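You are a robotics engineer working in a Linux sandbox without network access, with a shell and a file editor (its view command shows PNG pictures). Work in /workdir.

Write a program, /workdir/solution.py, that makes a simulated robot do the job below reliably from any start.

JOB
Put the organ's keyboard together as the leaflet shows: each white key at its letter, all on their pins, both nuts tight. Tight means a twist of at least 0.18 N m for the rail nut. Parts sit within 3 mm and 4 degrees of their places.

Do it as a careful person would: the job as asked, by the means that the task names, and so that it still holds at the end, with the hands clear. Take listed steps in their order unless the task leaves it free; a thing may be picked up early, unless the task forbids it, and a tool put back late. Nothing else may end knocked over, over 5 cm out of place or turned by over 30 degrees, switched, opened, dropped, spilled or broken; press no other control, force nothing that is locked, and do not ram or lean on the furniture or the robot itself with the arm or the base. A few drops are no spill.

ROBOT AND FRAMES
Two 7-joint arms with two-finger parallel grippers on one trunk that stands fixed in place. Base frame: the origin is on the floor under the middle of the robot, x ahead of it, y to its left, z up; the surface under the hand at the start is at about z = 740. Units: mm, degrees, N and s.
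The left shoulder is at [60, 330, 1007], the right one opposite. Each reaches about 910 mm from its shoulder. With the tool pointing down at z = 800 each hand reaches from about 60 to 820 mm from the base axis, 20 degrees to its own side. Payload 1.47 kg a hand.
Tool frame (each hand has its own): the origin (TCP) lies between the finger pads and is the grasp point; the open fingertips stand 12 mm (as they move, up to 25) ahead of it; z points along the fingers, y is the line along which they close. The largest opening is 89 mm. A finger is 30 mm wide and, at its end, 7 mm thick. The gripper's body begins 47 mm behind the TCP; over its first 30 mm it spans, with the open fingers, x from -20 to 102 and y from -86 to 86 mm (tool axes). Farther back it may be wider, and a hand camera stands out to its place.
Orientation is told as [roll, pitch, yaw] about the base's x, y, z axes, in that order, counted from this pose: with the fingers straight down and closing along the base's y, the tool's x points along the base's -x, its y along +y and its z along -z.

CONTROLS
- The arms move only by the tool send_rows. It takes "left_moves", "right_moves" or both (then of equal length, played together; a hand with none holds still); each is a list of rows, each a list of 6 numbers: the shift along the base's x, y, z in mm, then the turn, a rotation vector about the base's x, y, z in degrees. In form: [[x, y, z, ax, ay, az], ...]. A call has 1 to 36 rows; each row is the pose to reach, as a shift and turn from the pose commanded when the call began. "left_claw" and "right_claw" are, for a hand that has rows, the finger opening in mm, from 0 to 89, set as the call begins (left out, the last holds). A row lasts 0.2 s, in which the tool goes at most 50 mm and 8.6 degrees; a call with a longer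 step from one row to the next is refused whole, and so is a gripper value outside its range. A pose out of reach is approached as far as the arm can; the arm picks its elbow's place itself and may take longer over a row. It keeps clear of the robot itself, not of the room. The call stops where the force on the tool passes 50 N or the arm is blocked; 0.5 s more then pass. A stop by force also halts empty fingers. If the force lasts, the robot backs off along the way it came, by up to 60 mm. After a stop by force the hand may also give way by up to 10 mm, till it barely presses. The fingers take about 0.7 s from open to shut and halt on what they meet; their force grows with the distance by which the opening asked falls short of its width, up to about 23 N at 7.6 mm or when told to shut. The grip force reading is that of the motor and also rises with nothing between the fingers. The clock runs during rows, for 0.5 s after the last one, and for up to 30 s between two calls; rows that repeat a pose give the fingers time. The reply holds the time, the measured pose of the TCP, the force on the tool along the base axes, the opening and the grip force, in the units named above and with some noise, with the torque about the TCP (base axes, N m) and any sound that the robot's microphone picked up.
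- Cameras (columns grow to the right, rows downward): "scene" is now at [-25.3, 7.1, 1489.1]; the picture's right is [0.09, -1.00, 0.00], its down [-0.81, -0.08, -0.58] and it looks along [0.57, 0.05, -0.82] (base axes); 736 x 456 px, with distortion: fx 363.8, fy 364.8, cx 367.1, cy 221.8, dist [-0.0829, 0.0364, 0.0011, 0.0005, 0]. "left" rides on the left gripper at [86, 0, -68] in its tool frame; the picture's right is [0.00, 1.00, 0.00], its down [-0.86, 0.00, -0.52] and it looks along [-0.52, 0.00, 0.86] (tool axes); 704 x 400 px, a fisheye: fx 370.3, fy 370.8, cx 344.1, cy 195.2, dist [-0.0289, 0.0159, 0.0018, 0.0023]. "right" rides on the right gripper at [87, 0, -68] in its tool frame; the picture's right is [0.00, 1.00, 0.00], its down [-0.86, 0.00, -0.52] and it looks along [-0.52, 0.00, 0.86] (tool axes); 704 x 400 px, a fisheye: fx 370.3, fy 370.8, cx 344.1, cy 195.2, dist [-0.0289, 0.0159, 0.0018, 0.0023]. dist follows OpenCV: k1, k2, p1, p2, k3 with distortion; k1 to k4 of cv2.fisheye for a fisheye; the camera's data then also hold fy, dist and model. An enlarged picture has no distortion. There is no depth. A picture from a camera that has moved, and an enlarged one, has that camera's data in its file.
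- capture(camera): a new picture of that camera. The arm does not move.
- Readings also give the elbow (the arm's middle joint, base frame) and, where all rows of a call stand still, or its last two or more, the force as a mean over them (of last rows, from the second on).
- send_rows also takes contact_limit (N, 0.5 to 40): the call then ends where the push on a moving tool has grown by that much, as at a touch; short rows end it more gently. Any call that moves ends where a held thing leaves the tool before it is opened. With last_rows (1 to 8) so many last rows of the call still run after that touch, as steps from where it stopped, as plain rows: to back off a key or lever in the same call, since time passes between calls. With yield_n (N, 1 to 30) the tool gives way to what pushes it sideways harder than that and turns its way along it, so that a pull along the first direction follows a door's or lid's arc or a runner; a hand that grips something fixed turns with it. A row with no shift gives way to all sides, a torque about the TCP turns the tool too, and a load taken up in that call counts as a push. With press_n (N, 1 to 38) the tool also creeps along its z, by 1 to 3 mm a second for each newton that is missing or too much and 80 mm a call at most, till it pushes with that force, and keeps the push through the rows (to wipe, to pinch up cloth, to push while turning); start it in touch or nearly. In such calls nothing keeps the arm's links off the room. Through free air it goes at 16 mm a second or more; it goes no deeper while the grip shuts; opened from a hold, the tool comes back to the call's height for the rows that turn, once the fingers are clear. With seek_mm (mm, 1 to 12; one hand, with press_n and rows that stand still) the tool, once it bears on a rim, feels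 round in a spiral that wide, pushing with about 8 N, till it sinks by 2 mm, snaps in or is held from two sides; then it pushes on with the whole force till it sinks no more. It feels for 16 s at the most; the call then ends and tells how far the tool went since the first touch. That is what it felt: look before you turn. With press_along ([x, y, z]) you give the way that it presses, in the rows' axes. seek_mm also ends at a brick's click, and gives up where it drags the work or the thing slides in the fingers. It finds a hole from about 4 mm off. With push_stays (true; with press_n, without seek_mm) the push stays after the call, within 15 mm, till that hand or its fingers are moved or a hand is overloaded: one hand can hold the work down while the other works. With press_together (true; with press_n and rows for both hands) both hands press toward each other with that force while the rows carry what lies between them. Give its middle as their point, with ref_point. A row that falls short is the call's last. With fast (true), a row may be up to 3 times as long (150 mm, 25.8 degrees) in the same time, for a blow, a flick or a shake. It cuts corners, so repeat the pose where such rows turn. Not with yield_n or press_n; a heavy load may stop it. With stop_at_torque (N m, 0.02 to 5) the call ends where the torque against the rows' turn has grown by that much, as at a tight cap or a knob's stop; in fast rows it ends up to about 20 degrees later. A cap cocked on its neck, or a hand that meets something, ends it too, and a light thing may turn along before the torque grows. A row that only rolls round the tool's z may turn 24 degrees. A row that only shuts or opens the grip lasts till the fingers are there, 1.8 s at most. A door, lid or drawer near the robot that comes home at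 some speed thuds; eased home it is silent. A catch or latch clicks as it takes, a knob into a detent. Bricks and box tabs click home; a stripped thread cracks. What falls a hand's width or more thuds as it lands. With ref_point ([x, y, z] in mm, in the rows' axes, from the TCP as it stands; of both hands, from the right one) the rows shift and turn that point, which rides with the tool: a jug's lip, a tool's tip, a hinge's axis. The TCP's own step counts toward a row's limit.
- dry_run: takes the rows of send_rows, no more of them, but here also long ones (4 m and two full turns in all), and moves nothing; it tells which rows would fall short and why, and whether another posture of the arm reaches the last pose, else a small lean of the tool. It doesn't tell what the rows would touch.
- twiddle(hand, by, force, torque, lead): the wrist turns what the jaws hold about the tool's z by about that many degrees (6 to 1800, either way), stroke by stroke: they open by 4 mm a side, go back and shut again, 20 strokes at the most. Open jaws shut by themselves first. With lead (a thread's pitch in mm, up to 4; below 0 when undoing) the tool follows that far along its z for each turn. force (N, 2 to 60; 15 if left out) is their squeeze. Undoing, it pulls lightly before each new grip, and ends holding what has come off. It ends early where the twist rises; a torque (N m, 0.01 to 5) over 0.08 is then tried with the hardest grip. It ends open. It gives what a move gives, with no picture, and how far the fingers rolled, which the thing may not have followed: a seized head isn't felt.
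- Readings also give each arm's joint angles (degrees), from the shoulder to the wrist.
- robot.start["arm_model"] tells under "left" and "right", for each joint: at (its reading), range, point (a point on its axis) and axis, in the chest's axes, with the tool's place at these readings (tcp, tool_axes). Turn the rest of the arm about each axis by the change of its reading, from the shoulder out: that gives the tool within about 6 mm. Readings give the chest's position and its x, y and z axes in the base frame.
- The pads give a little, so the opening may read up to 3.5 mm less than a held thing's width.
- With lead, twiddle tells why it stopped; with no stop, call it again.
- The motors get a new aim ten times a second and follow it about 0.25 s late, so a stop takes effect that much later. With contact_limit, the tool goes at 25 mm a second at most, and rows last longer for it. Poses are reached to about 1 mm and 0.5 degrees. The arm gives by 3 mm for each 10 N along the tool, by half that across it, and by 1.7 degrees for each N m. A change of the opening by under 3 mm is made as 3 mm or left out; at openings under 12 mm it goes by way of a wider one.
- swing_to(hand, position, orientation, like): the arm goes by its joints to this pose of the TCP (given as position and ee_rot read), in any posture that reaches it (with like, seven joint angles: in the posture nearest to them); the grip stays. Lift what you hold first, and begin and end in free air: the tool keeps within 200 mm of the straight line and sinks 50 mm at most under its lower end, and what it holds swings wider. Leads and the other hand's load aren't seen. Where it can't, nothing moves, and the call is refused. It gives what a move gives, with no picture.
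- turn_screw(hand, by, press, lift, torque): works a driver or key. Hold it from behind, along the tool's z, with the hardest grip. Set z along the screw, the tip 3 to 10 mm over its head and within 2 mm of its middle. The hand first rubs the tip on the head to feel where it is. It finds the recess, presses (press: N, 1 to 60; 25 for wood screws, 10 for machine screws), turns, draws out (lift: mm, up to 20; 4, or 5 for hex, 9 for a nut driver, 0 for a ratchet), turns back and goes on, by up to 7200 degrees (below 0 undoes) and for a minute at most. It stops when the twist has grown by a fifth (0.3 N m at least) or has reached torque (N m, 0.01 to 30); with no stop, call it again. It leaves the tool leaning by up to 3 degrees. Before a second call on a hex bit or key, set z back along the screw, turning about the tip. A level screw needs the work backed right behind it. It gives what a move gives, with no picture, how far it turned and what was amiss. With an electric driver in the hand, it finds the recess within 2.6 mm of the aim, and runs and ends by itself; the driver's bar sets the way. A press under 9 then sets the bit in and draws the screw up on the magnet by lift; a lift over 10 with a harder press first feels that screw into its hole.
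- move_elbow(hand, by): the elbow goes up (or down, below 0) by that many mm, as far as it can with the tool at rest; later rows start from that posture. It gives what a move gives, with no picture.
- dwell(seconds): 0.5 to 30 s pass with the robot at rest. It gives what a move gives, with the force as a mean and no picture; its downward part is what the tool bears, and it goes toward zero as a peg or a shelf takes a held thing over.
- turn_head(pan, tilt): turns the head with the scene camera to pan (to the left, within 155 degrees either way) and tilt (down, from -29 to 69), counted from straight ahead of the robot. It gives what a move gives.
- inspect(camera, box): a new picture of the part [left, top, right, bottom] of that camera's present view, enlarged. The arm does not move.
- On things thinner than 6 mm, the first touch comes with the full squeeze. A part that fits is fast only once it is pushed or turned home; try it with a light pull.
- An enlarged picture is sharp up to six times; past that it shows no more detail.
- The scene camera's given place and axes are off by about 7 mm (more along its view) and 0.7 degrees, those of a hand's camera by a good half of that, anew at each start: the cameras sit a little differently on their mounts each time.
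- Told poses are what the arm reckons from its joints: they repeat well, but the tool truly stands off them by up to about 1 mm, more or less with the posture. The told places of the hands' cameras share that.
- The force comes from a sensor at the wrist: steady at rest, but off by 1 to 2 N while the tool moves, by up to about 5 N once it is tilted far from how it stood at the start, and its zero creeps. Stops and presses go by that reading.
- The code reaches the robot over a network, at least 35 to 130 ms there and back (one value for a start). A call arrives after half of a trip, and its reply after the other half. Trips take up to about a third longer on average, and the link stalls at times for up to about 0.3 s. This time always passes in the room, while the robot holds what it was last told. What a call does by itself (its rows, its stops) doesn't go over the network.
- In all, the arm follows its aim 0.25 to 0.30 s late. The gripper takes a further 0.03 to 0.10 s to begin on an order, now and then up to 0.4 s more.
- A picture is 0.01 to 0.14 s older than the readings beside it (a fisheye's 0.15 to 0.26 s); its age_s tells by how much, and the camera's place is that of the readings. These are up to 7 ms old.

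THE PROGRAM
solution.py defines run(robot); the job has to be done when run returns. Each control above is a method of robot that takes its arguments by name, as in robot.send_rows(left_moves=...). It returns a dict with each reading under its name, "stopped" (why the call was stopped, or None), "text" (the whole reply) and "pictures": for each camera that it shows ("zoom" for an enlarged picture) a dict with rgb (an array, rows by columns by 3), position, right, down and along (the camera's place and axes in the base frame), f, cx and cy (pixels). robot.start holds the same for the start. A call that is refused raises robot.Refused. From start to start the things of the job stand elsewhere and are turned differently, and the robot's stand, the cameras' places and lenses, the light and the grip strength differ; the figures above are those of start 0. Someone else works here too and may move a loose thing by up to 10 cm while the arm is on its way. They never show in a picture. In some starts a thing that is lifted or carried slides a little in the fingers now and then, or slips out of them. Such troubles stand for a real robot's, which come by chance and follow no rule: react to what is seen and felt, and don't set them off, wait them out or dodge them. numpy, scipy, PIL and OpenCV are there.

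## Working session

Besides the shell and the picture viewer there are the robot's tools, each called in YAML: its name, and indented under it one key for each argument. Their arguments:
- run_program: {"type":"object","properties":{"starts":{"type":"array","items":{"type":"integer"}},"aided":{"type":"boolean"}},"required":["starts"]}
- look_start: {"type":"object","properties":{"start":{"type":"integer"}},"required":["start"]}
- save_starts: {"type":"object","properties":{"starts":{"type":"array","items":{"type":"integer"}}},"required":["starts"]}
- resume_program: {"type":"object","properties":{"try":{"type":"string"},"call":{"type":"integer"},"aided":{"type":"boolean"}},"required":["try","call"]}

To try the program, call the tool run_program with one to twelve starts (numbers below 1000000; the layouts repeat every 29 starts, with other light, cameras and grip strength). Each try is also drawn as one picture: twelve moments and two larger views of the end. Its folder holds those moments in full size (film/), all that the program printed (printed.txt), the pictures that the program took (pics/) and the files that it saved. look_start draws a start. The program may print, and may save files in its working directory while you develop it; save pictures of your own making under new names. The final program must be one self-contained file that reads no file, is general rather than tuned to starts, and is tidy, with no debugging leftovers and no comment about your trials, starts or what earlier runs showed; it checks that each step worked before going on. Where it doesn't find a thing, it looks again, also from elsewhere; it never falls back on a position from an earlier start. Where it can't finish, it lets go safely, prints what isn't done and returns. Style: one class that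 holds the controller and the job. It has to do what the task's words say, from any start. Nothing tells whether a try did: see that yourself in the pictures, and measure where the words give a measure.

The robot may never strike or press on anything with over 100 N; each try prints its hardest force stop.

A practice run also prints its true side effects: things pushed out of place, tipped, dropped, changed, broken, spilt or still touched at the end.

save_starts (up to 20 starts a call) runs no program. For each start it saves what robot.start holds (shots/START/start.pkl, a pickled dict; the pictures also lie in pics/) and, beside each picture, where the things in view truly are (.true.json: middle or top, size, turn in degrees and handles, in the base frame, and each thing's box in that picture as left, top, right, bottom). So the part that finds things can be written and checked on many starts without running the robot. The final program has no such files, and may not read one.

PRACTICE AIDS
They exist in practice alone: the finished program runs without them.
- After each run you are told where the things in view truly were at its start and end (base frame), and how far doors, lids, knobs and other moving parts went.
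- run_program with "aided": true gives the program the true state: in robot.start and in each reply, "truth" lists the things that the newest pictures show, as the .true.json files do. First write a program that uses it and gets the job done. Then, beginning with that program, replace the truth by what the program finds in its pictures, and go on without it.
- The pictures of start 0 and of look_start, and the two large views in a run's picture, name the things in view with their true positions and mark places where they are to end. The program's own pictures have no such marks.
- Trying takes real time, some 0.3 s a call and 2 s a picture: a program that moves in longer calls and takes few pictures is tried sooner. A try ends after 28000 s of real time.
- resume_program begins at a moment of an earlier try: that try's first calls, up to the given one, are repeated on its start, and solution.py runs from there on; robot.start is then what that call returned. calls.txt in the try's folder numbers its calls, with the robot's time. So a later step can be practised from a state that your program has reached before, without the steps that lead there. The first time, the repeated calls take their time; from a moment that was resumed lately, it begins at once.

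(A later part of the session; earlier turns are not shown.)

```bash
cd /workdir; cat src/d_strays.py src/e_plan.py
```

```text
# ---------------------------------------------------------------- finding parts that lie anyhow

SCAN_REACH = 190


def relief(views, centre):
    """Points in space round a centre where the edges of several pictures fall together."""
    size = 2 * SCAN_REACH
    corners = np.float32(rectangle(0, size, 0, size))
    origin = centre[:2] - SCAN_REACH
    levels = span(TABLE - 3, TABLE + 100, 1.5)
    logs = [np.log(cv2.GaussianBlur(view.rgb, (0, 0), 0.8) + 20) for view in views]
    scores = []
    for z in levels:
        details = []
        for view, log in zip(views, logs):
            warp = cv2.getPerspectiveTransform(np.float32(project(view, ring(corners + origin, z))), corners)
            level = cv2.warpPerspective(log, warp, (size, size), borderMode=cv2.BORDER_REPLICATE)
            detail = level - cv2.GaussianBlur(level, (0, 0), 1.6)
            details.append(detail / np.sqrt(cv2.blur(np.square(detail).sum(2), (5, 5)) + 0.015 ** 2)[..., None])
        scores.append(cv2.blur(np.square(np.mean(details, axis=0)).sum(2), (5, 5))[::2, ::2])
    scores = np.array(scores)
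    peaks = (scores > 0.62) & (scores == ndimage.maximum_filter1d(scores, 15, axis=0))
    level, row, column = np.nonzero(peaks)
    points, scores = np.c_[origin + 2 * np.c_[column, row], levels[level]], scores[peaks]
    on_same_ray = (KDTree(pixels).query_ball_point(pixels, 2.5) for pixels in (project(view, points) for view in views))
    rivals = np.max([[scores[each].max() for each in groups] for groups in on_same_ray], axis=0)
    return points[scores > rivals - 0.1]


def standing_out(points, known):
    """The points that are higher than the table and than all known points round them."""
    nearby = KDTree(known[:, :2]).query_ball_point(points[:, :2], 9)
    return points[points[:, 2] > [known[each, 2].max(initial=TABLE) + 4 for each in nearby]]


def rows_in(points):
    """The unbroken rows among points, the fullest first: a pose along each, and its length."""
    points = points[KDTree(points).query_ball_point(points, 8, return_length=True) > 7]
    random = np.random.default_rng(0)
    while len(points) >= 20:
        best = []
        for first, second in random.choice(points, (500, 2)):
            ahead = (points - first) @ unit(second - first + 1e-6)
            near = np.flatnonzero(np.square(points - first).sum(1) - ahead ** 2 < 17 ** 2)
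            near = near[np.argsort(ahead[near])]
            best = max(best, *np.split(near, np.flatnonzero(np.diff(ahead[near]) > 30) + 1), key=len)
        if len(best) < 20:
            return
        row, points = points[best], np.delete(points, best, axis=0)
        along = np.linalg.svd(row - row.mean(0), full_matrices=False)[2][0]
        low, high = np.percentile((row - row.mean(0)) @ along, (1, 99))
        across = unit(np.cross((0, 0, 1), along))
        yield from_axes(row.mean(0) + along * (low + high) / 2, along, across, np.cross(along, across)), high - low


def knots_in(points):
    """The clusters of a nut's size among points, the fullest first: a pose at each, and its length."""
    while len(points) and len(near := max(KDTree(points).query_ball_point(points, 20), key=len)) >= 8:
        yield frame(points[near].mean(0)), KINDS['nut'].shape.size[0]
        points = np.delete(points, near, axis=0)


def letter_shows(view, name, pose, blockers):
    """Whether a white key has its yellow letter where it belongs; None if that cannot be seen.

    The letter is yellower than the white beside it, and than the bare wood at the key's other end.
    """
    if name not in WHITE_KEYS or unit(view.pose[:3, 3] - pose[:3, 3]) @ pose[:3, 2] < 0.3:
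        return None

    def yellowness(xs, ys):
        points = carry(pose, ring(list(itertools.product(xs, ys)), 18.5))
        pixels = project(view, points)
        if not in_picture(view, pixels).all() or hidden(view, points, [*view.hands, *blockers]).mean() > 0.1:
            return None
        colours = np.log(sample(view.rgb, pixels[None])[0] + 8)
        return np.percentile(colours[:, 1] - colours[:, 2], 70)

    head = KINDS[name].shape.centres[0][1] + around(6, 2)
    letter, white = yellowness(span(-148, -136, 2), head), yellowness(span(-123, -117, 2), head)
    wood = yellowness(span(-15, -3, 2), around(4, 2))
    if letter is None or white is None:
        return None
    return bool(letter > white + 0.15 and (wood is None or letter > wood))


def collar_shows(view, pose):
    """Whether the face taken for a nut's plain top shows the ring of the collar, which belongs below."""
    rings = carry(pose, [ring(polygon(0, 0, radius, 36), 16) for radius in span(5.5, 9.5, 1)])
    light = np.log(sample(view.rgb, project(view, rings)).mean(2) + 8)
    faces_camera = unit(view.pose[:3, 3] - pose[:3, 3]) @ pose[:3, 2] > 0.7
    return faces_camera and np.median(abs(np.diff(light, 2, axis=0)).max(0)) > 0.1


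def plainest(name, pose):
    """The plainest of the poses that pictures cannot tell from this one."""
    middle = KINDS[name].shape.middle
    if name in PLAIN_BARS and pose[2, 2] < 0:
        pose = rolled(pose, 180, middle)
    if name == 'nut' and abs(pose[2, 2]) < 0.97:
        return pose @ flat(yaw=np.degrees(np.arctan2(pose[2, 1], pose[2, 0])))
    side = sides_up(Record(name=name, pose=pose))[0]
    (x, y, z), facing = carry(pose, middle), pose @ side_frame(name, side)
    level = flat(x, y, TABLE, yaw_of(facing)) @ lying(name, side)
    if facing[2, 2] > 0.97 and (name == 'nut' or abs(pose[2, 0]) < 0.03) and z < carry(level, middle)[2] + 3:
        return level
    return pose


def agreement(views, shape, pose, blockers):
    """The support for a pose when each picture may be off by a little."""
    fits = [fit([view], shape, pose, blockers, np.repeat((0.5, 0.1), 3), (2, 2)) for view in views]
    return np.average([each.support for each in fits], weights=[each.seen + 1e-6 for each in fits])


def refit(views, part, blockers):
    """Fits a part anew close to its last pose, whichever side is up."""
    shape, pose = KINDS[part.name].shape, part.pose
    for offsets in ((around(3, 1.5), around(4.5, 1.5), around(4.5, 1.5), STILL, STILL, STILL),
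                    (around(8, 1), STILL, STILL, STILL, STILL, STILL)):
        pose = search(views, shape, pose, blockers, offsets)
    found = fit(views, shape, pose, blockers, (2, 2, 1, 1, 0.7, 2), (4, 3, 3, 2, 2), part.pose)
    return Record(name=part.name, pose=plainest(part.name, found.pose), seen=found.seen,
                  support=agreement(views, shape, found.pose, blockers))


def fit_held(views, held, expected, blockers):
    """Fits a part in the fingers: it tips between the pads easily, and slides along them seldom.

    Only the few edges at a plain bar's ends tell of a slide, so they count several times.
    """
    shape = Record(**vars(KINDS[held.name].shape))
    shape.middle = carry(held.grip, (0, 0, tips_ahead(held.width) - 4))
    counts = np.where((held.name in PLAIN_BARS) & (abs(shape.directions[:, 0]) < 0.7), 2, 1)
    shape.points, shape.directions = shape.points.repeat(counts, 0), shape.directions.repeat(counts, 0)
    axes = [0, 1, 2, 3, 4, 5] if abs(held.grip[1, 1]) > 0.7 else [0, 2, 1, 3, 5, 4]
    found = fit(views, shape, expected, blockers, np.take((0.5, 0.5, 0.25, 0.3, 0.5, 0.4), axes), (5, 4, 3, 2, 2))
    for reach, rise, tip in ((1, 0.5, 6), (4, 2, 4), (9, 5, 8), (24, 9, 21)):
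        if found.support < 0.78:
            offsets = (around(reach, 1 + reach / 40), around(0.6, 0.6), around(rise, 1 + rise / 20),
                       STILL, around(tip, 0.4 + tip / 20), STILL)
            pose = search(views, shape, expected, blockers, [offsets[axis] for axis in axes])
            leeway = np.take((reach / 2, 0.5, rise / 2, 0.3, 1.5, 0.4), axes)
            slid = fit(views, shape, pose, blockers, leeway, (4, 3, 2, 2))
            moved = abs(carry(slid.pose, shape.corners) - carry(expected, shape.corners)).max()
            slid.support -= 0.025 * np.sqrt(reach) + 0.015 * np.sqrt(moved)
            found = max(found, slid, key=lambda each: each.support)
    return found


def misgivings(views, name, pose, blockers):
    """How much speaks against a pose: it sinks into things or floats, lies askew, or shows the wrong face."""
    shape = KINDS[name].shape
    points = carry(pose, shape.skin[:, :3])
    core = carry(pose, shape.skin[:, :3] - 3 * shape.skin[:, 3:])
    supports = [thing for thing in blockers if thing[0] is not LEAFLET]
    sunk = np.any([distances(core, *thing) == 0 for thing in supports], axis=0).mean()
    clear = min(points[:, 2].min() - TABLE, *(distances(points, *thing).min() for thing in supports))
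    doubt = 1.5 * sunk + 0.04 * max(0, -2.5 - clear) + 0.02 * max(0, clear - 11)
    doubt += 0.02 * (2 - pose[2, 2] - abs(pose[2, 1:3]).max())
    if name == 'nut':
        return doubt + 0.3 * np.mean([collar_shows(view, pose) for view in views])
    shows = [letter_shows(view, name, pose, blockers) for view in views]
    return doubt + (-0.1 if True in shows else 0.3 if False in shows else 0)


def fit_anyhow(views, name, row, length, blockers):
    """Fits a part that lies along a row of this length with any side up."""
    shape = KINDS[name].shape
    least_seen = (1.3 if name == 'nut' else 0.5) * len(shape.points)
    if name == 'nut':
        turns = [flat(yaw=yaw) @ frame(turn=(0, tilt, 0))
                 for tilt in (0, 40, 90, 140, 180) for yaw in (range(0, 360, 30) if 0 < tilt < 180 else (0, 15))]
        steps = [(around(10.5, 1.5),) * 3 + (STILL,) * 3]
    else:
        even = name in PLAIN_BARS
        turns = [flat(yaw=yaw) @ frame(turn=(roll, 0, 0))
                 for yaw in (STILL if even else (0, 180)) for roll in range(0, 180 if even else 360, 30)]
        steps = [(STILL, around(10.5, 1.5), around(10.5, 1.5), STILL, around(4.5, 1.5), around(4.5, 1.5)),
                 (around(abs(shape.size[0] - length) / 2 + 12, 1), around(2, 1), around(2, 1), STILL, STILL, STILL)]

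    def best_from(poses, count):
        fits = [fit(views, shape, pose, blockers, np.repeat((4, 8), 3), (4, 3, 3, 2, 2)) for pose in poses]
        fits = sorted((each for each in fits if each.seen > least_seen), key=lambda each: -each.support)
        for each in fits[:count]:
            each.support = agreement(views, shape, each.pose, blockers) - misgivings(views, name, each.pose, blockers)
        return sorted(fits[:count], key=lambda each: -each.support)

    poses = [raised(row, -5) @ turn @ frame(-shape.middle) for turn in turns]
    for offsets in steps:
        poses = [search(views[:3], shape, pose, blockers, offsets) for pose in poses]
    fits = best_from(poses, 8)
    for found in [each for each in fits[:3] if each.support > max(0.2, fits[0].support - 0.15)]:
        sights = unit(np.mean([view.pose[:3, 3] for view in views], axis=0) - carry(found.pose, shape.middle))
        fits += best_from([shifted(found.pose, nearer * sights) for nearer in (-7, -3.5, 3.5, 7)]
                          + [rolled(found.pose, roll, shape.middle) for roll in (-15, 15)], 2)
        fits += best_from([nudged(found.pose, np.r_[0, 0, 0, 180 * axis], shape.middle) for axis in np.eye(3)], 3)
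    best = max(fits, key=lambda each: each.support, default=Record(pose=row, support=0))
    return Record(name=name, pose=plainest(name, best.pose), support=best.support)


def find_stray(views, names, points, things, table):
    """The part among the names that best explains points that stand out or a patch of odd colour; or None."""
    known = np.concatenate([top_side(*thing) for thing in things])
    clouds = [(standing_out(points, known), 5), *((patch, 1) for patch in odd_patches(views[0], things, table)[:4])]
    trials = []
    for name, (cloud, count) in itertools.product(sorted(set(names)), clouds):
        size, rows = KINDS[name].shape.size[0], (knots_in if name == 'nut' else rows_in)(cloud)
        trials += [(length / size, name, row, length) for row, length in itertools.islice(rows, count)
                   if 0.35 * size < length < size + 32]
    best = None
    for share, name, row, length in sorted(trials, key=lambda trial: max(0, 0.85 - trial[0])):
        handicap = 0.5 * max(0, 0.8 - share)
        if best and (best.support > 0.9 - handicap or best.support > 0.72 and len(set(names)) == 1):
            break
        found = fit_anyhow(views, name, row, length, things)
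        found.support -= handicap
        easily_mistaken = name == 'nut' and np.hypot(*(known - centre_of(found))[:, :2].T).min() < 25
        if found.support > max(best.support if best else 0, 0.53 if easily_mistaken else 0.48):
            best = found
    return best


# ---------------------------------------------------------------- grips and seats

LOOK_OPENING, LOOK_HEIGHT = 50, 70
NUT_OPENING = 34
PITCHES = (0, 8, -8, 16, -16, 25, -25, 35, -35, 45, -45, 55, -55)


def side_frame(name, side):
    """Axes in a part's frame with z out of one of its sides, which are counted in quarter turns from its top."""
    return frame((0, 0, 10.5), (0, 90 * side, 0)) if name == 'nut' else frame(turn=(90 * side, 0, 0))


def sides_up(part):
    """The sides of a part that the fingers can come from, the most level first."""
    ups = [(part.pose @ side_frame(part.name, side))[2, 2] for side in range(4)]
    return [side for side in np.argsort(ups)[::-1].tolist() if ups[side] >= min(0.55, max(ups))]


def lying(name, side):
    """A part's pose on a level with one side up and its middle over the origin."""
    turned = inverse(side_frame(name, side))
    corners = carry(turned, KINDS[name].shape.corners)
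    return shifted(turned, -corners.min(0) - np.ptp(corners, axis=0) * (0.5, 0.5, 0))


def lies_on_something(part):
    on_table = carry(lying(part.name, sides_up(part)[0]), KINDS[part.name].shape.middle)
    return centre_of(part)[2] > TABLE + on_table[2] + 5


def ends_of(name):
    shape = KINDS[name].shape
    return [(0, 0, 0), (0, 0, 16)] if name == 'nut' else shape.middle + np.outer((0.5, -0.5), (shape.size[0], 0, 0))


def make_grip(name, side, hold, pitch, yaw):
    """Fingers across a part at hold, coming from one side and leaning by pitch along it; pose is the tool's.

    A grip is blind if it leaves the hand camera no good view of either end of a plain bar.
    """
    facing, lean = side_frame(name, side) @ flat(hold, yaw=yaw), np.sin(np.radians(pitch))
    solids = [carry(inverse(facing), solid) for solid in KINDS[name].shape.solids]
    corners = np.concatenate([each for each in solids if each[:, 0].min() < 14 and each[:, 0].max() > -14])
    flanks = corners[:, 1].min(), corners[:, 1].max()
    top = min(corners[abs(corners[:, 1] - flank) < 1, 2].max() for flank in flanks)
    depth = min((12 if side else 8) + 10 * abs(lean), top - corners[:, 2].min() - 2.5)
    anchor = (8 if name == 'nut' and side % 2 else 14) * lean
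    width = flanks[1] - flanks[0]
    pose = (facing @ flat(0, np.mean(flanks), top - depth + (15 - abs(anchor)) * abs(lean))
            @ frame(turn=(0, pitch, 0)) @ DOWN @ frame((anchor, 0, -tips_ahead(width))))
    ends = carry(inverse(pose @ HAND_CAMERA), ends_of(name))
    blind = name in PLAIN_BARS and not any(-0.52 * depth < down < 0.4 * depth for _, down, depth in ends)
    return Record(pose=pose, side=side, hold=hold, pitch=pitch, width=width, blind=blind,
                  cost=abs(pitch) + 0.2 * abs(hold - KINDS[name].holds[0]))


@functools.lru_cache(maxsize=None)
def grips_for(name, side):
    """All grips on one side of a kind of part, the steadiest first."""
    yaws = range(0, 360, 90 if name == 'nut' and side % 2 else 180)
    grips = [make_grip(name, side, *choice) for choice in itertools.product(KINDS[name].holds, PITCHES, yaws)]
    return sorted(grips, key=lambda grip: grip.cost)


def spins_for(name, side, step=30):
    """The turns about the upright by which a grip stays the same grip."""
    return range(0, 180, step) if name == 'nut' and side % 2 == 0 else STILL


def drawn_back(tool, distance):
    """The pose as nearly above as the fingers can go while they stay on both sides of a part."""
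    return shifted(tool, distance * unit((0, 0, 1) - tool[2, 1] * tool[:3, 1]))


def taking_over(giver, name, grip):
    """The other hand's grip on a toppled bar, a quarter turn nearer to its top than the giver's; or None.

    The two hands lean by 45 degrees, each from its own side, and both cameras point away from the robot.
    """
    facing = grip[:3, 1] * (1 if giver == 'left' else -1)
    side = max(range(4), key=lambda each: side_frame(name, each)[:3, 2] @ facing)
    for other in grips_for(name, side) if side != 2 and abs(grip[0, 2]) < 0.35 else ():
        stagger = other.pose[0, 3] - grip[0, 3]
        between_bodies = abs(stagger) + 70 * grip[0, 2] * np.sign(stagger)
        if other.pitch == 0 and other.pose[0, 0] * grip[0, 0] > 0 and min(abs(stagger), between_bodies) > 54:
            return other
    return None


@functools.lru_cache(maxsize=None)
def turnings(name, side):
    """The hands and grips that get a toppled part a quarter turn nearer to upright.

    A bar is handed over; a nut is taken with the tool leaning one way and set down with it leaning the other.
    """
    def turns(hand, grip):
        if name == 'nut':
            return abs(grip.pitch) == 55 and (side == 2 or grip.pose[2, 2] < -0.5)
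        return taking_over(hand, name, grip.pose) is not None

    return [Record(hand=hand, grip=grip, pose=None, cost=0)
            for grip, hand in itertools.product(grips_for(name, side), SHOULDERS) if turns(hand, grip)]


def seats_in_order():
    """The leaflet's steps: what goes where on the bed.

    A part is let down from entry above its seat, and may be let go once all of it is below engaged.
    Probes are the spots on its top that a fingertip checks; bias keeps a key off its neighbour.
    The play of the rail's holes lets it go on with a slight roll, which gives the arm more reach.
    """
    def seat(label, name, pose, entry, engaged, probes=(), turns=1, bias=flat(), rolls=STILL):
        return Record(label=label, name=name, entry=entry, engaged=engaged, bias=bias, rolls=rolls,
                      poses=[pose @ flat(yaw=360 * k / turns) for k in range(turns)],
                      probes=[pose @ flat(*spot) for spot in probes], part=None)

    seats = [seat(f'key {name}', name, flat(0, pin, FELT), 30, 16.5,
                  [(-140, KINDS[name].shape.centres[0][1], 18.4), (-45, 0, 18.4)],
                  bias=flat() if name == 'C' else flat(y=-0.4, yaw=0.25))
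             for name, (pin, _) in WHITE_KEYS.items()]
    seats += [seat(f'black key {number}', 'black', flat(0, pin, FELT), 32, 16.5, [(-90, 0, 28.9), (-45, 0, 28.9)])
              for number, pin in enumerate(BLACK_PINS, 1)]
    seats += [seat('front strip', 'strip', flat(-168.95, 0, 12, 90), 33, 20, [(75, 4, 22), (-75, 4, 22)], 2),
              seat('hold-down rail', 'rail', flat(STUD_X, 0, POST_TOP, 90), 37, 23,
                   [(70, 0, 11.7, 90), (-70, 0, 11.7, 90)], 2, rolls=(0, 4, -4, 7, -7))]
    return seats + [seat(f'{side} nut', 'nut', flat(STUD_X, y, THREAD_TOP), 18.5, 8.5, turns=12)
                    for side, y in (('left', STUD_Y), ('right', -STUD_Y))]


def threaded(angle):
    """A nut's way down its stud for a turn to the right."""
    return flat(z=-angle / 360, yaw=-angle)


def misplaced(name, pose, place):
    """How far each end of a part is from where it would be at a place."""
    return carry(pose, ends_of(name)) - carry(place, ends_of(name))


def gap(shape, pose, room):
    """The free distance between a shape and the table, the walls and the room's points with their margins."""
    corners = carry(pose, shape.corners)
    low, high = corners.min(0), corners.max(0)
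    free = min(low[2] - TABLE, low[1] - room.walls[0][1], *(room.walls[1] - high[:2]), 30)
    near = room.points[((room.points[:, :3] > low - 40) & (room.points[:, :3] < high + 40)).all(1)]
    return (distances(near[:, :3], shape, pose) - near[:, 3]).min(initial=free)


def free_places(name, side, near, room):
    """Poses of a part with one side up on the bare table in front of the robot, the nearest first."""
    shape, pose = KINDS[name].shape, lying(name, side)
    half = carry(pose, shape.corners).max(0)[:2]
    for x, y in sorted(itertools.product(span(340, 620, 40), around(360, 40)), key=lambda at: np.hypot(*(at - near))):
        nearby = room.points[np.hypot(*(room.points[:, :2] - (x, y)).T) < half[0] + 50, :3]
        for yaw in range(0, 360, 30):
            place = flat(x, y, TABLE, yaw)
            if (carry(place @ pose, shape.corners)[:, 0].min() > room.walls[0][0] + 60
                    and not (abs(carry(inverse(place), nearby)[:, :2]) < half + 25).all(1).any()):
                yield place @ pose
```

```bash
cd /workdir; sed -n 1,450p src/f_job.py
```

```text
# ---------------------------------------------------------------- the controller and the job

class KeyboardAssembler:
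    HEAD_POSES = ((0, 53), (16, 48), (-16, 48))
    TIGHT = 0.2
    ATTEMPTS = 16

    def __init__(self, robot):
        self.robot = robot
        self.setbacks = Trouble, robot.Refused, ValueError, IndexError, cv2.error
        self.reading = robot.start
        self.lenses = robot.start['pictures']
        self.aim = {hand: self.tool(hand) for hand in SHOULDERS}
        self.mount = {camera: np.eye(4) for camera in ('scene', *SHOULDERS)}
        self.table = self.bed = self.leaflet = self.held = self.head = None
        self.clutter = np.zeros((0, 3))
        self.seats = seats_in_order()
        # The second nut draws the rail down and slackens the first, so both are gone over once more.
        self.steps = self.seats + [seat for seat in self.seats if seat.name == 'nut']
        self.loose, self.lost, self.failed = [], [], []
        self.leads, self.scans = self.look_around(), 0

    # ---- moving

    def tool(self, hand):
        turn = Rotation.from_euler('xyz', self.reading[f'{hand}_ee_rot'], degrees=True)
        return frame(self.reading[f'{hand}_position'], turn.as_rotvec(degrees=True)) @ DOWN

    def width(self, hand):
        return self.reading[f'{hand}_gripper_width']

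    def twist(self, hand):
        """The torque on a tool about the upright."""
        return self.reading[f'{hand}_moment'][2]

    def joint(self, hand, number):
        return self.reading[f'{hand}_joint angles'][number - 1]

    def load(self, hand):
        return self.held if self.held and self.held.hand == hand else None

    def send(self, hand, poses, opening=None, **options):
        """Plays poses as rows; returns why the robot stopped, or None."""
        claw = {} if opening is None else {f'{hand}_claw': float(opening)}
        for first in range(0, len(poses), 36):
            batch = [within_reach(hand, pose) for pose in poses[first:first + 36]]
            rows = [step_between(self.aim[hand], pose).tolist() for pose in batch]
            self.reading = self.robot.send_rows(**{f'{hand}_moves': rows}, **claw, **options)
            stopped, claw = self.reading['stopped'], {}
            distance, angle = apart(self.tool(hand), batch[-1])
            self.aim[hand] = self.tool(hand) if stopped or distance > 3 or angle > 1.5 else batch[-1]
            if stopped or distance > 10 or angle > 4:
                break
        if stopped and self.held:
            self.reading = self.robot.dwell(seconds=0.5)
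        self.check_held()
        return stopped

    def move(self, hand, poses, opening=None):
        """A move through free air, which has to arrive."""
        stopped = self.send(hand, poses + poses[-1:], opening)
        distance, angle = apart(self.tool(hand), poses[-1])
        if stopped or distance > 5 or angle > 3:
            self.failed.append((hand, poses[-1]))
            raise Trouble(f'the {hand} hand did not arrive: {stopped or "it fell short"}')

    def straight(self, hand, target, stride=40):
        self.move(hand, glide(hand, self.aim[hand], target, stride))

    def feel(self, hand, target, limit):
        """Goes slowly to a pose until something pushes back; returns the distance left."""
        self.send(hand, glide(hand, self.aim[hand], target, 2.5) + [target], contact_limit=limit)
        return apart(self.tool(hand), target)[0]

    def rise(self, hand, height):
        """Goes straight up to a height above the table, unless the hand is higher."""
        if (short := TABLE + height - self.aim[hand][2, 3]) > 1:
            self.send(hand, glide(hand, self.aim[hand], raised(self.aim[hand], short), 15))

    def set_fingers(self, hand, opening):
        self.send(hand, [self.aim[hand]], opening)
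        return self.width(hand)

    def swing(self, hand, tool):
        """Goes to a pose by the joints, into the plain posture with the elbow on top; tells whether it could."""
        mirror = 1 if hand == 'right' else -1
        x, y, _ = tool[:3, 3] - SHOULDERS[hand]
        like = [mirror * np.degrees(np.arctan2(y, x)), -40, 0, 105, 0, 80, mirror * twist_of(hand, tool)]
        turn = Rotation.from_matrix((tool @ DOWN)[:3, :3]).as_euler('xyz', degrees=True)
        try:
            self.reading = self.robot.swing_to(hand=hand, position=tool[:3, 3].tolist(), orientation=turn.tolist(),
                                               like=[float(angle) for angle in like])
        except self.robot.Refused:
            return False
        self.aim[hand] = self.tool(hand)
        self.check_held()
        return True

    def parked(self, hand):
        return apart(self.aim[hand], resting(hand))[0] < 10

    def park(self, hand):
        """Takes a hand up and out of the way of the other hand and of the head camera."""
        if self.parked(hand):
            return
        self.rise(hand, 115)
        for height in (200, 300, 400):
            x, _, z = self.aim[hand][:3, 3]
            clear = shifted(self.aim[hand], (-np.clip(x - 550, 0, 150), 0, max(0, TABLE + height - z)))
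            self.send(hand, glide(hand, self.aim[hand], clear))
            if self.swing(hand, resting(hand)):
                return
        raise Trouble(f'the {hand} hand finds no way to its resting place')

    def untwist(self, hand):
        """Undoes a drifted elbow or a joint bent backward, which would run the joints into their limits.

        The wrist only swings back with an empty hand.
        """
        if self.joint(hand, 6) < 0 and not self.load(hand):
            self.park(hand)
            return
        if abs(self.joint(hand, 3)) > 18:
            self.reading = self.robot.move_elbow(hand=hand, by=150)
        if abs(self.joint(hand, 3)) > 40 or self.joint(hand, 4) < 24:
            self.rise(hand, 130)
            self.swing(hand, self.aim[hand])

    def set_out(self, hand, target):
        """Clears the way for a hand and sets its posture."""
        if not self.load(OTHER[hand]):
            self.park(OTHER[hand])
        distance, angle = apart(self.aim[hand], target)
        if not self.parked(hand) and (distance > 100 or angle > 20):
            self.untwist(hand)
        if self.parked(hand):
            via = 0.75 * target[:3, 3] + 0.25 * resting(hand)[:3, 3]
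            via[2] = max(via[2], TABLE + 220)
            self.swing(hand, tool_pose(hand, via, DOWN[:3, 2], twist_of(hand, target)))

    def travel(self, hand, target, opening=None):
        """Goes to a pose by a way that keeps the hand and its load clear of everything known."""
        self.set_out(hand, target)
        start, room, load = self.aim[hand], self.room(), self.load(hand)
        fingers = gripper(round(max(opening or 0, self.width(hand))))

        def clearance(tool):
            free = gap(KINDS[load.name].shape, tool @ inverse(load.grip), room) if load else 30
            return min(free, gap(fingers, tool, room), MOST_STRETCH + 1 - stretch_of(hand, tool))

        wanted, best = min(8, clearance(start), clearance(target)) - 0.5, None
        lowest = 0 if apart(start, target)[0] < 200 else 105
        for level, pull in itertools.product((lowest, 115, 135, 170, 240, 320), (0, 70, 160, 260)):
            ends = [raised(pose, max(0, TABLE + level - pose[2, 3])) for pose in (start, target)]
            pulled = [shifted(pose, (-np.clip(pose[0, 3] - 330, 0, pull), 0, 0)) for pose in ends]
            stops = [start, ends[0], *pulled, ends[1], target]
            legs = [(a, b) for a, b in zip(stops, stops[1:]) if max(apart(a, b)) > 0.01]
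            if any(abs(twist_of(hand, b)) > 168 for _, b in legs):
                continue
            free = wanted
            for pose in itertools.chain.from_iterable(glide(hand, a, b, 14) for a, b in legs):
                free = min(free, clearance(pose))
                if best and free <= best[0]:
                    break
            if best is None or free > best[0]:
                best = free, legs
            if free >= wanted:
                break
        if best is None or best[0] < min(wanted, 0.5):
            self.failed.append((hand, target))
            raise Trouble(f'the {hand} hand has no free way')
        poses = [pose for a, b in best[1] for pose in glide(hand, a, b, 30 if load else 45) + [b]]
        self.move(hand, poses or [target], opening)

    def settle(self, place):
        """Brings the held part to a place as exactly as the joints' friction lets it."""
        hand = self.held.hand
        aim = target = place @ self.held.grip
        for _ in range(5):
            self.straight(hand, aim)
            error = misplaced(self.held.name, self.held_pose(), place)
            if abs(error[:, :2]).max() < 0.45 and abs(error[:, 2]).max() < 1.2:
                return
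            step = 0.7 * step_between(self.tool(hand), target)
            aim = frame(aim[:3, 3] + step[:3], step[3:]) @ frame(-aim[:3, 3]) @ aim

    # ---- what is known of the room

    def things(self, without=()):
        """The organ, the leaflet and the parts, each as (shape, pose)."""
        parts = [seat.part for seat in self.seats if seat.part] + self.loose
        return [(BED, self.bed), (LEAFLET, self.leaflet),
                *solids_of(part for part in parts if all(part is not other for other in without))]

    def room(self, without=()):
        """Points on everything in the way, each with the margin to keep from it."""
        clouds = [(top_side(shape, pose), 4 if shape is LEAFLET else 0.5) for shape, pose in self.things(without)]
        points = [np.c_[cloud, np.full(len(cloud), margin)] for cloud, margin in [*clouds, (self.clutter, 8)]]
        return Record(points=np.concatenate(points), walls=(self.table[0] - 20, self.table[1] + 20))

    def missing(self):
        """The names of the parts that are still needed and whose place is not known."""
        needed = Counter(seat.name for seat in self.seats if not seat.part)
        return list((needed - Counter(part.name for part in self.loose)).elements())

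    def forget(self, part):
        self.loose = [other for other in self.loose if other is not part]
        for seat in self.seats:
            if seat.part is part:
                seat.part = None

    def lose(self, part):
        """Notes that a part has to be looked for round the place where it was last."""
        self.forget(part)
        self.lost.append(centre_of(part))

    def held_pose(self):
        return self.tool(self.held.hand) @ inverse(self.held.grip)

    def unhold(self):
        part, self.held = Record(name=self.held.name, pose=self.held_pose()), None
        return part

    def check_held(self):
        if self.held and self.width(self.held.hand) < self.held.width - 4:
            part = self.unhold()
            self.lose(part)
            self.leads = self.look_around()
            raise Trouble(f'the {part.name} part slipped out of the fingers')

    # ---- looking

    def picture(self, camera, box):
        shot = self.robot.inspect(camera=camera, box=[float(side) for side in box])['pictures']['zoom']
        hands = [(gripper(round(self.width(hand))), self.tool(hand)) for hand in SHOULDERS]
        view = make_view(shot, hands, None if camera == 'scene' else self.lenses[camera])
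        view.pose = (view.pose if camera == 'scene' else self.tool(camera) @ HAND_CAMERA) @ self.mount[camera]
        return view

    def overview(self, pan, tilt):
        """The table from the head camera, stitched from enlarged pictures."""
        for hand in SHOULDERS:
            self.park(hand)
        self.reading = self.robot.turn_head(pan=pan, tilt=tilt)
        boxes = [(0, 0, 736, 456)] + [(x, y, x + 246, y + 152) for y in (75, 210) for x in (10, 245, 480)]
        view = stitch([self.picture('scene', box) for box in boxes], 1100)
        self.head = view.pose
        return view

    def close_up(self, hand, points):
        """The middle of a hand camera's picture, enlarged, and as wide as the points need."""
        local = carry(inverse(self.tool(hand) @ HAND_CAMERA), points)
        columns = fisheye_pixels(self.lenses[hand], local[:, :2] / np.maximum(local[:, 2:], 10))[:, 0]
        left, right = np.clip((columns.min() - 15, columns.max() + 15), (80, 530), (160, 610))
        return self.picture(hand, (left, 0, right, 400))

    def get_bearings(self):
        """Finds table, organ and leaflet, calibrates the three cameras on the organ, and finds the parts."""
        for pan, tilt in self.HEAD_POSES:
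            view = self.overview(pan, tilt)
            try:
                seen = find_bed(view)
                self.table, self.leaflet = find_table(view), find_leaflet(view, seen)
                break
            except Trouble as trouble:
                print(f'{trouble}; looking again')
        else:
            raise Trouble('organ and leaflet were not found')
        self.bed = flat(*seen[:2, 3], TABLE, yaw_of(seen))
        self.bed = flat(*np.mean([self.calibrate(hand) for hand in SHOULDERS], axis=0))
        self.mount['scene'] = inverse(view.pose) @ self.bed @ inverse(seen) @ view.pose
        view.pose = view.pose @ self.mount['scene']
        self.table, self.leaflet = find_table(view), find_leaflet(view, self.bed)
        self.loose, self.clutter = find_parts(view, self.missing(), self.things(), self.table)

    def calibrate(self, hand):
        """Finds how a hand's camera sits from views all round the organ; returns the organ's x, y, z and yaw."""
        sightings, room, blockers = [], self.room(), self.things()[1:]
        offsets = around(28, 2), around(28, 2), around(12, 4), STILL, STILL, around(1.5, 1.5)
        for twist, height in ((-135, 150), (-45, 150), (45, 150), (135, 150), (90, 190), (0, 190), (-90, 190)):
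            tool = tool_pose(hand, carry(self.bed, (-85, 0, height)), DOWN[:3, 2], twist) @ frame((30, 0, 0))
            while stretch_of(hand, tool) > 625 or gap(gripper(89), tool, room) < 20:
                tool = tool_pose(hand, tool[:3, 3] + 10 * unit(SHOULDERS[hand] - tool[:3, 3]), DOWN[:3, 2], twist)
            self.travel(hand, tool, 89)
            view = self.close_up(hand, carry(self.bed, BED.corners))
            pose = search([view], BED, self.bed, blockers, offsets)
            found = fit([view], BED, pose, blockers, (10, 10, 10, 2, 2, 2), (10, 8, 6, 4, 3, 2, 2))
            if found.support > 0.45:
                sightings.append((view.pose, inverse(view.pose) @ found.pose))
            if len(sightings) == 4:
                break
        if len(sightings) < 3:
            raise Trouble(f'the {hand} camera does not make out the organ')

        def misfit(x):
            errors = [step_between(camera @ frame(x[:3], x[3:6]) @ seen, flat(*x[6:])) / np.repeat((0.6, 0.15), 3)
                      for camera, seen in sightings]
            return np.concatenate([*errors, x[:6] / np.repeat((8, 1), 3), [(x[8] - TABLE) / 0.3]])

        x = optimize.least_squares(misfit, np.r_[np.zeros(6), self.bed[:3, 3], yaw_of(self.bed)], loss='soft_l1').x
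        self.mount[hand] = frame(x[:3], x[3:6])
        return x[6:]

    def sight(self, hand, part):
        """Measures a loose part and its neighbours with the hand camera above it, and makes sure of its kind."""
        view = self.close_up(hand, carry(part.pose, KINDS[part.name].shape.corners * 1.1))
        blockers = self.things([part])
        if stands_on_table(part.pose):
            whites = [seat.name for seat in self.seats if seat.name in WHITE_KEYS and not seat.part]
            found = match(view, whites if part.name in whites else [part.name], middle_of(part.name, part.pose),
                          blockers, (9, 9, 15 if part.name == 'nut' else 3))[0]
        else:
            found = refit([view], part, blockers)
        if found.support < 0.45 or letter_shows(view, found.name, found.pose, blockers) is False:
            self.lose(part)
            raise Trouble(f'the {part.name} part does not lie as it was seen')
        for other in self.loose:
            if other.name == found.name != part.name:
                other.name = part.name
        part.name, part.pose = found.name, found.pose
        for other in self.loose:
            if other is not part and stands_on_table(other.pose) and near_each_other(part, other):
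                middle = middle_of(other.name, other.pose)
                seen = match(view, [other.name], middle, self.things([other]), (3, 6, 1.5))[0]
                if seen.support > 0.6 and seen.seen > 50:
                    other.pose = seen.pose

    def look_down_on(self, centre):
        """Four pictures from a hand camera above a point of the table, from other places each time."""
        self.scans += 1
        hand = min(SHOULDERS, key=lambda each: np.linalg.norm(SHOULDERS[each] - centre))
        outward, room = unit((centre - SHOULDERS[hand]) * (1, 1, 0)), self.room()
        tool = tool_pose(hand, centre + (0, 0, 200), unit(0.6 * outward - (0, 0, 1)), 0)
        tool = shifted(tool, centre + (0, 0, 315 + 15 * (self.scans % 3)) - (tool @ HAND_CAMERA)[:3, 3])
        tools = [shifted(tool, carry(flat(yaw=yaw + 30 * self.scans), 45 * outward)) for yaw in range(0, 360, 90)]
        for _ in range(40):
            if all(reaches(hand, tool) and gap(gripper(89), tool, room) > 15 for tool in tools):
                break
            tools = [shifted(tool, 10 * unit((400, 0, TABLE) - centre)) for tool in tools]
        views = []
        for tool in tools:
            self.travel(hand, tool, 89)
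            views.append(self.picture(hand, (95, 0, 595, 400)))
        return views

    def scan(self, centre):
        """Finds the parts round a point of the table afresh, however they lie."""
        centre = np.r_[np.clip(centre[:2], self.table[0] + 60, self.table[1] - 60), TABLE]
        views = self.look_down_on(centre)
        for part in self.loose:
            if np.linalg.norm(centre_of(part) - centre) < SCAN_REACH:
                found = refit(views, part, self.things([part]))
                if found.support > 0.55:
                    part.pose = found.pose
                elif found.support < 0.4 and found.seen > len(KINDS[part.name].shape.points):
                    self.forget(part)
        points = relief(views, centre)
        while self.missing() and (found := find_stray(views, self.missing(), points, self.things(), self.table)):
            self.loose.append(found)
            self.clutter = self.clutter[distances(self.clutter, KINDS[found.name].shape, found.pose) > 75]

    def look_around(self):
        """Leads to the missing parts: places to scan, each with the part that the head camera takes to be there."""
        for pan, tilt in self.HEAD_POSES:
            view = self.overview(pan, tilt)
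            parts, self.clutter = find_parts(view, self.missing(), self.things(), self.table)
            places = [carry(self.bed, BED.middle)]
            yield from ((centre_of(part), part) for part in parts)
            for patch in odd_patches(view, self.things(), self.table):
                if len(places) < 6 and np.linalg.norm(places - patch.mean(0), axis=1).min() > 100:
                    places.append(patch.mean(0))
            yield from ((place, None) for place in places)

    def account_for_parts(self):
        """Scans where parts were lost, and follows the leads as long as any part is missing."""
        while self.lost:
            self.scan(self.lost.pop())
        while self.missing() and (lead := next(self.leads, None)):
            place, part = lead
            self.scan(place)
            if part and part.name in self.missing():
                self.loose.append(part)

    def bed_in(self, view):
        """The organ's pose as this very picture shows it, so that the arm's and the camera's errors cancel."""
        blockers = self.things()[1:] + ([(KINDS[self.held.name].shape, self.held_pose())] if self.held else [])
        reach = 1.8 if view.fisheye else 4.2
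        offsets = around(reach, 0.6), around(reach, 0.6), around(1, 1), STILL, STILL, STILL
        pose = search([view], BED, self.bed, blockers, offsets)
        return fit([view], BED, pose, blockers, np.repeat((1.5, 0.2), 3), (5, 4, 3, 2, 2), self.bed).pose

    def side_view(self, bed):
        """The head camera's picture of the organ, placed so that it shows the organ at the pose given."""
        lens = self.lenses['scene']
        x, y, depth = carry(inverse(self.head) @ bed, (-85, 0, 50))
        middle = lens['f'] * np.array([x, y]) / depth + (lens['cx'], lens['cy'])
        view = self.picture('scene', (*middle - (70, 43), *middle + (70, 43)))
        view.pose = bed @ inverse(self.bed_in(view)) @ view.pose
        return view

    def measure_held(self, bed=None):
        """Finds how the part lies in the fingers. A plain bar over the organ is also looked at from the side."""
        held, expected = self.held, self.held_pose()
        views = [self.close_up(held.hand, carry(expected, KINDS[held.name].shape.corners))]
        if bed is not None and held.name in PLAIN_BARS:
            views.append(self.side_view(bed))
        found = fit_held(views, held, expected, self.things())
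        held.measured = found.support > 0.35
        if not held.measured:
            raise Trouble(f'the {held.name} part does not lie in the fingers as it should')
        held.grip = inverse(found.pose) @ self.tool(held.hand)

    # ---- planning

    def strain(self, hand, tool):
        """A cost for poses near the arm's limits, and for those like one that has failed."""
        steps = [step_between(tool, pose) for other, pose in self.failed if other == hand]
        alike = sum(np.hypot(*step[:2]) < 15 and np.linalg.norm(step[3:]) < 10 for step in steps)
        beyond = abs(twist_of(hand, tool)) - 135, stretch_of(hand, tool) - 610, 3 * (20 - bend_of(hand, tool))
        return np.maximum(beyond, 0).sum() / 3 + 25 * alike

    def approach(self, hand, part, grip, room, turn=0):
        """The tool pose and the opening to take a part with a grip, or None. A turn skews the fingers to a bar."""
        pivot = side_frame(part.name, grip.side) @ flat(grip.hold)
        tool = part.pose @ pivot @ flat(yaw=turn) @ inverse(pivot) @ grip.pose
        look, skew = drawn_back(tool, LOOK_HEIGHT), 0 if part.name == 'nut' else turn
        lean = np.degrees(np.arccos(np.clip(-tool[2, 2], -1, 1)))
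        if lean > 62 or not (reaches(hand, tool) and reaches(hand, look)) or gap(gripper(LOOK_OPENING), look, room) < 4:
            return None
        for spare in (25, 35, 45, 55) if skew else (9, 5):
            opening = min(round(grip.width + spare), 89)
            if gap(gripper(opening), tool, room) > 1 and gap(gripper(opening), drawn_back(tool, 20), room) > 1:
                cost = grip.cost + 8 * (spare == 5) + abs(skew) + max(0, lean - abs(grip.pitch)) / 2
                return Record(hand=hand, part=part, grip=grip, tool=tool, opening=opening, seat_pose=None,
                              cost=cost + self.strain(hand, tool))
        return None

    @staticmethod
    def release_height(seat, hand, grip, width, place, room, spare):
        """How far above its place a part must be let go for the fingers to stay clear, or None."""
        tool, fingers = place @ grip, gripper(round(width + 4.5))
        if not (reaches(hand, tool, spare) and reaches(hand, raised(tool, seat.entry + 20), spare)):
            return None
        heights = span(0, min(seat.engaged - 3, 17), 1)
        lowest = bisect.bisect(heights, False, key=lambda height: gap(fingers, raised(tool, height), room) > 0.6)
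        return heights[lowest] if lowest < len(heights) else None

    def ways(self, name, side):
```

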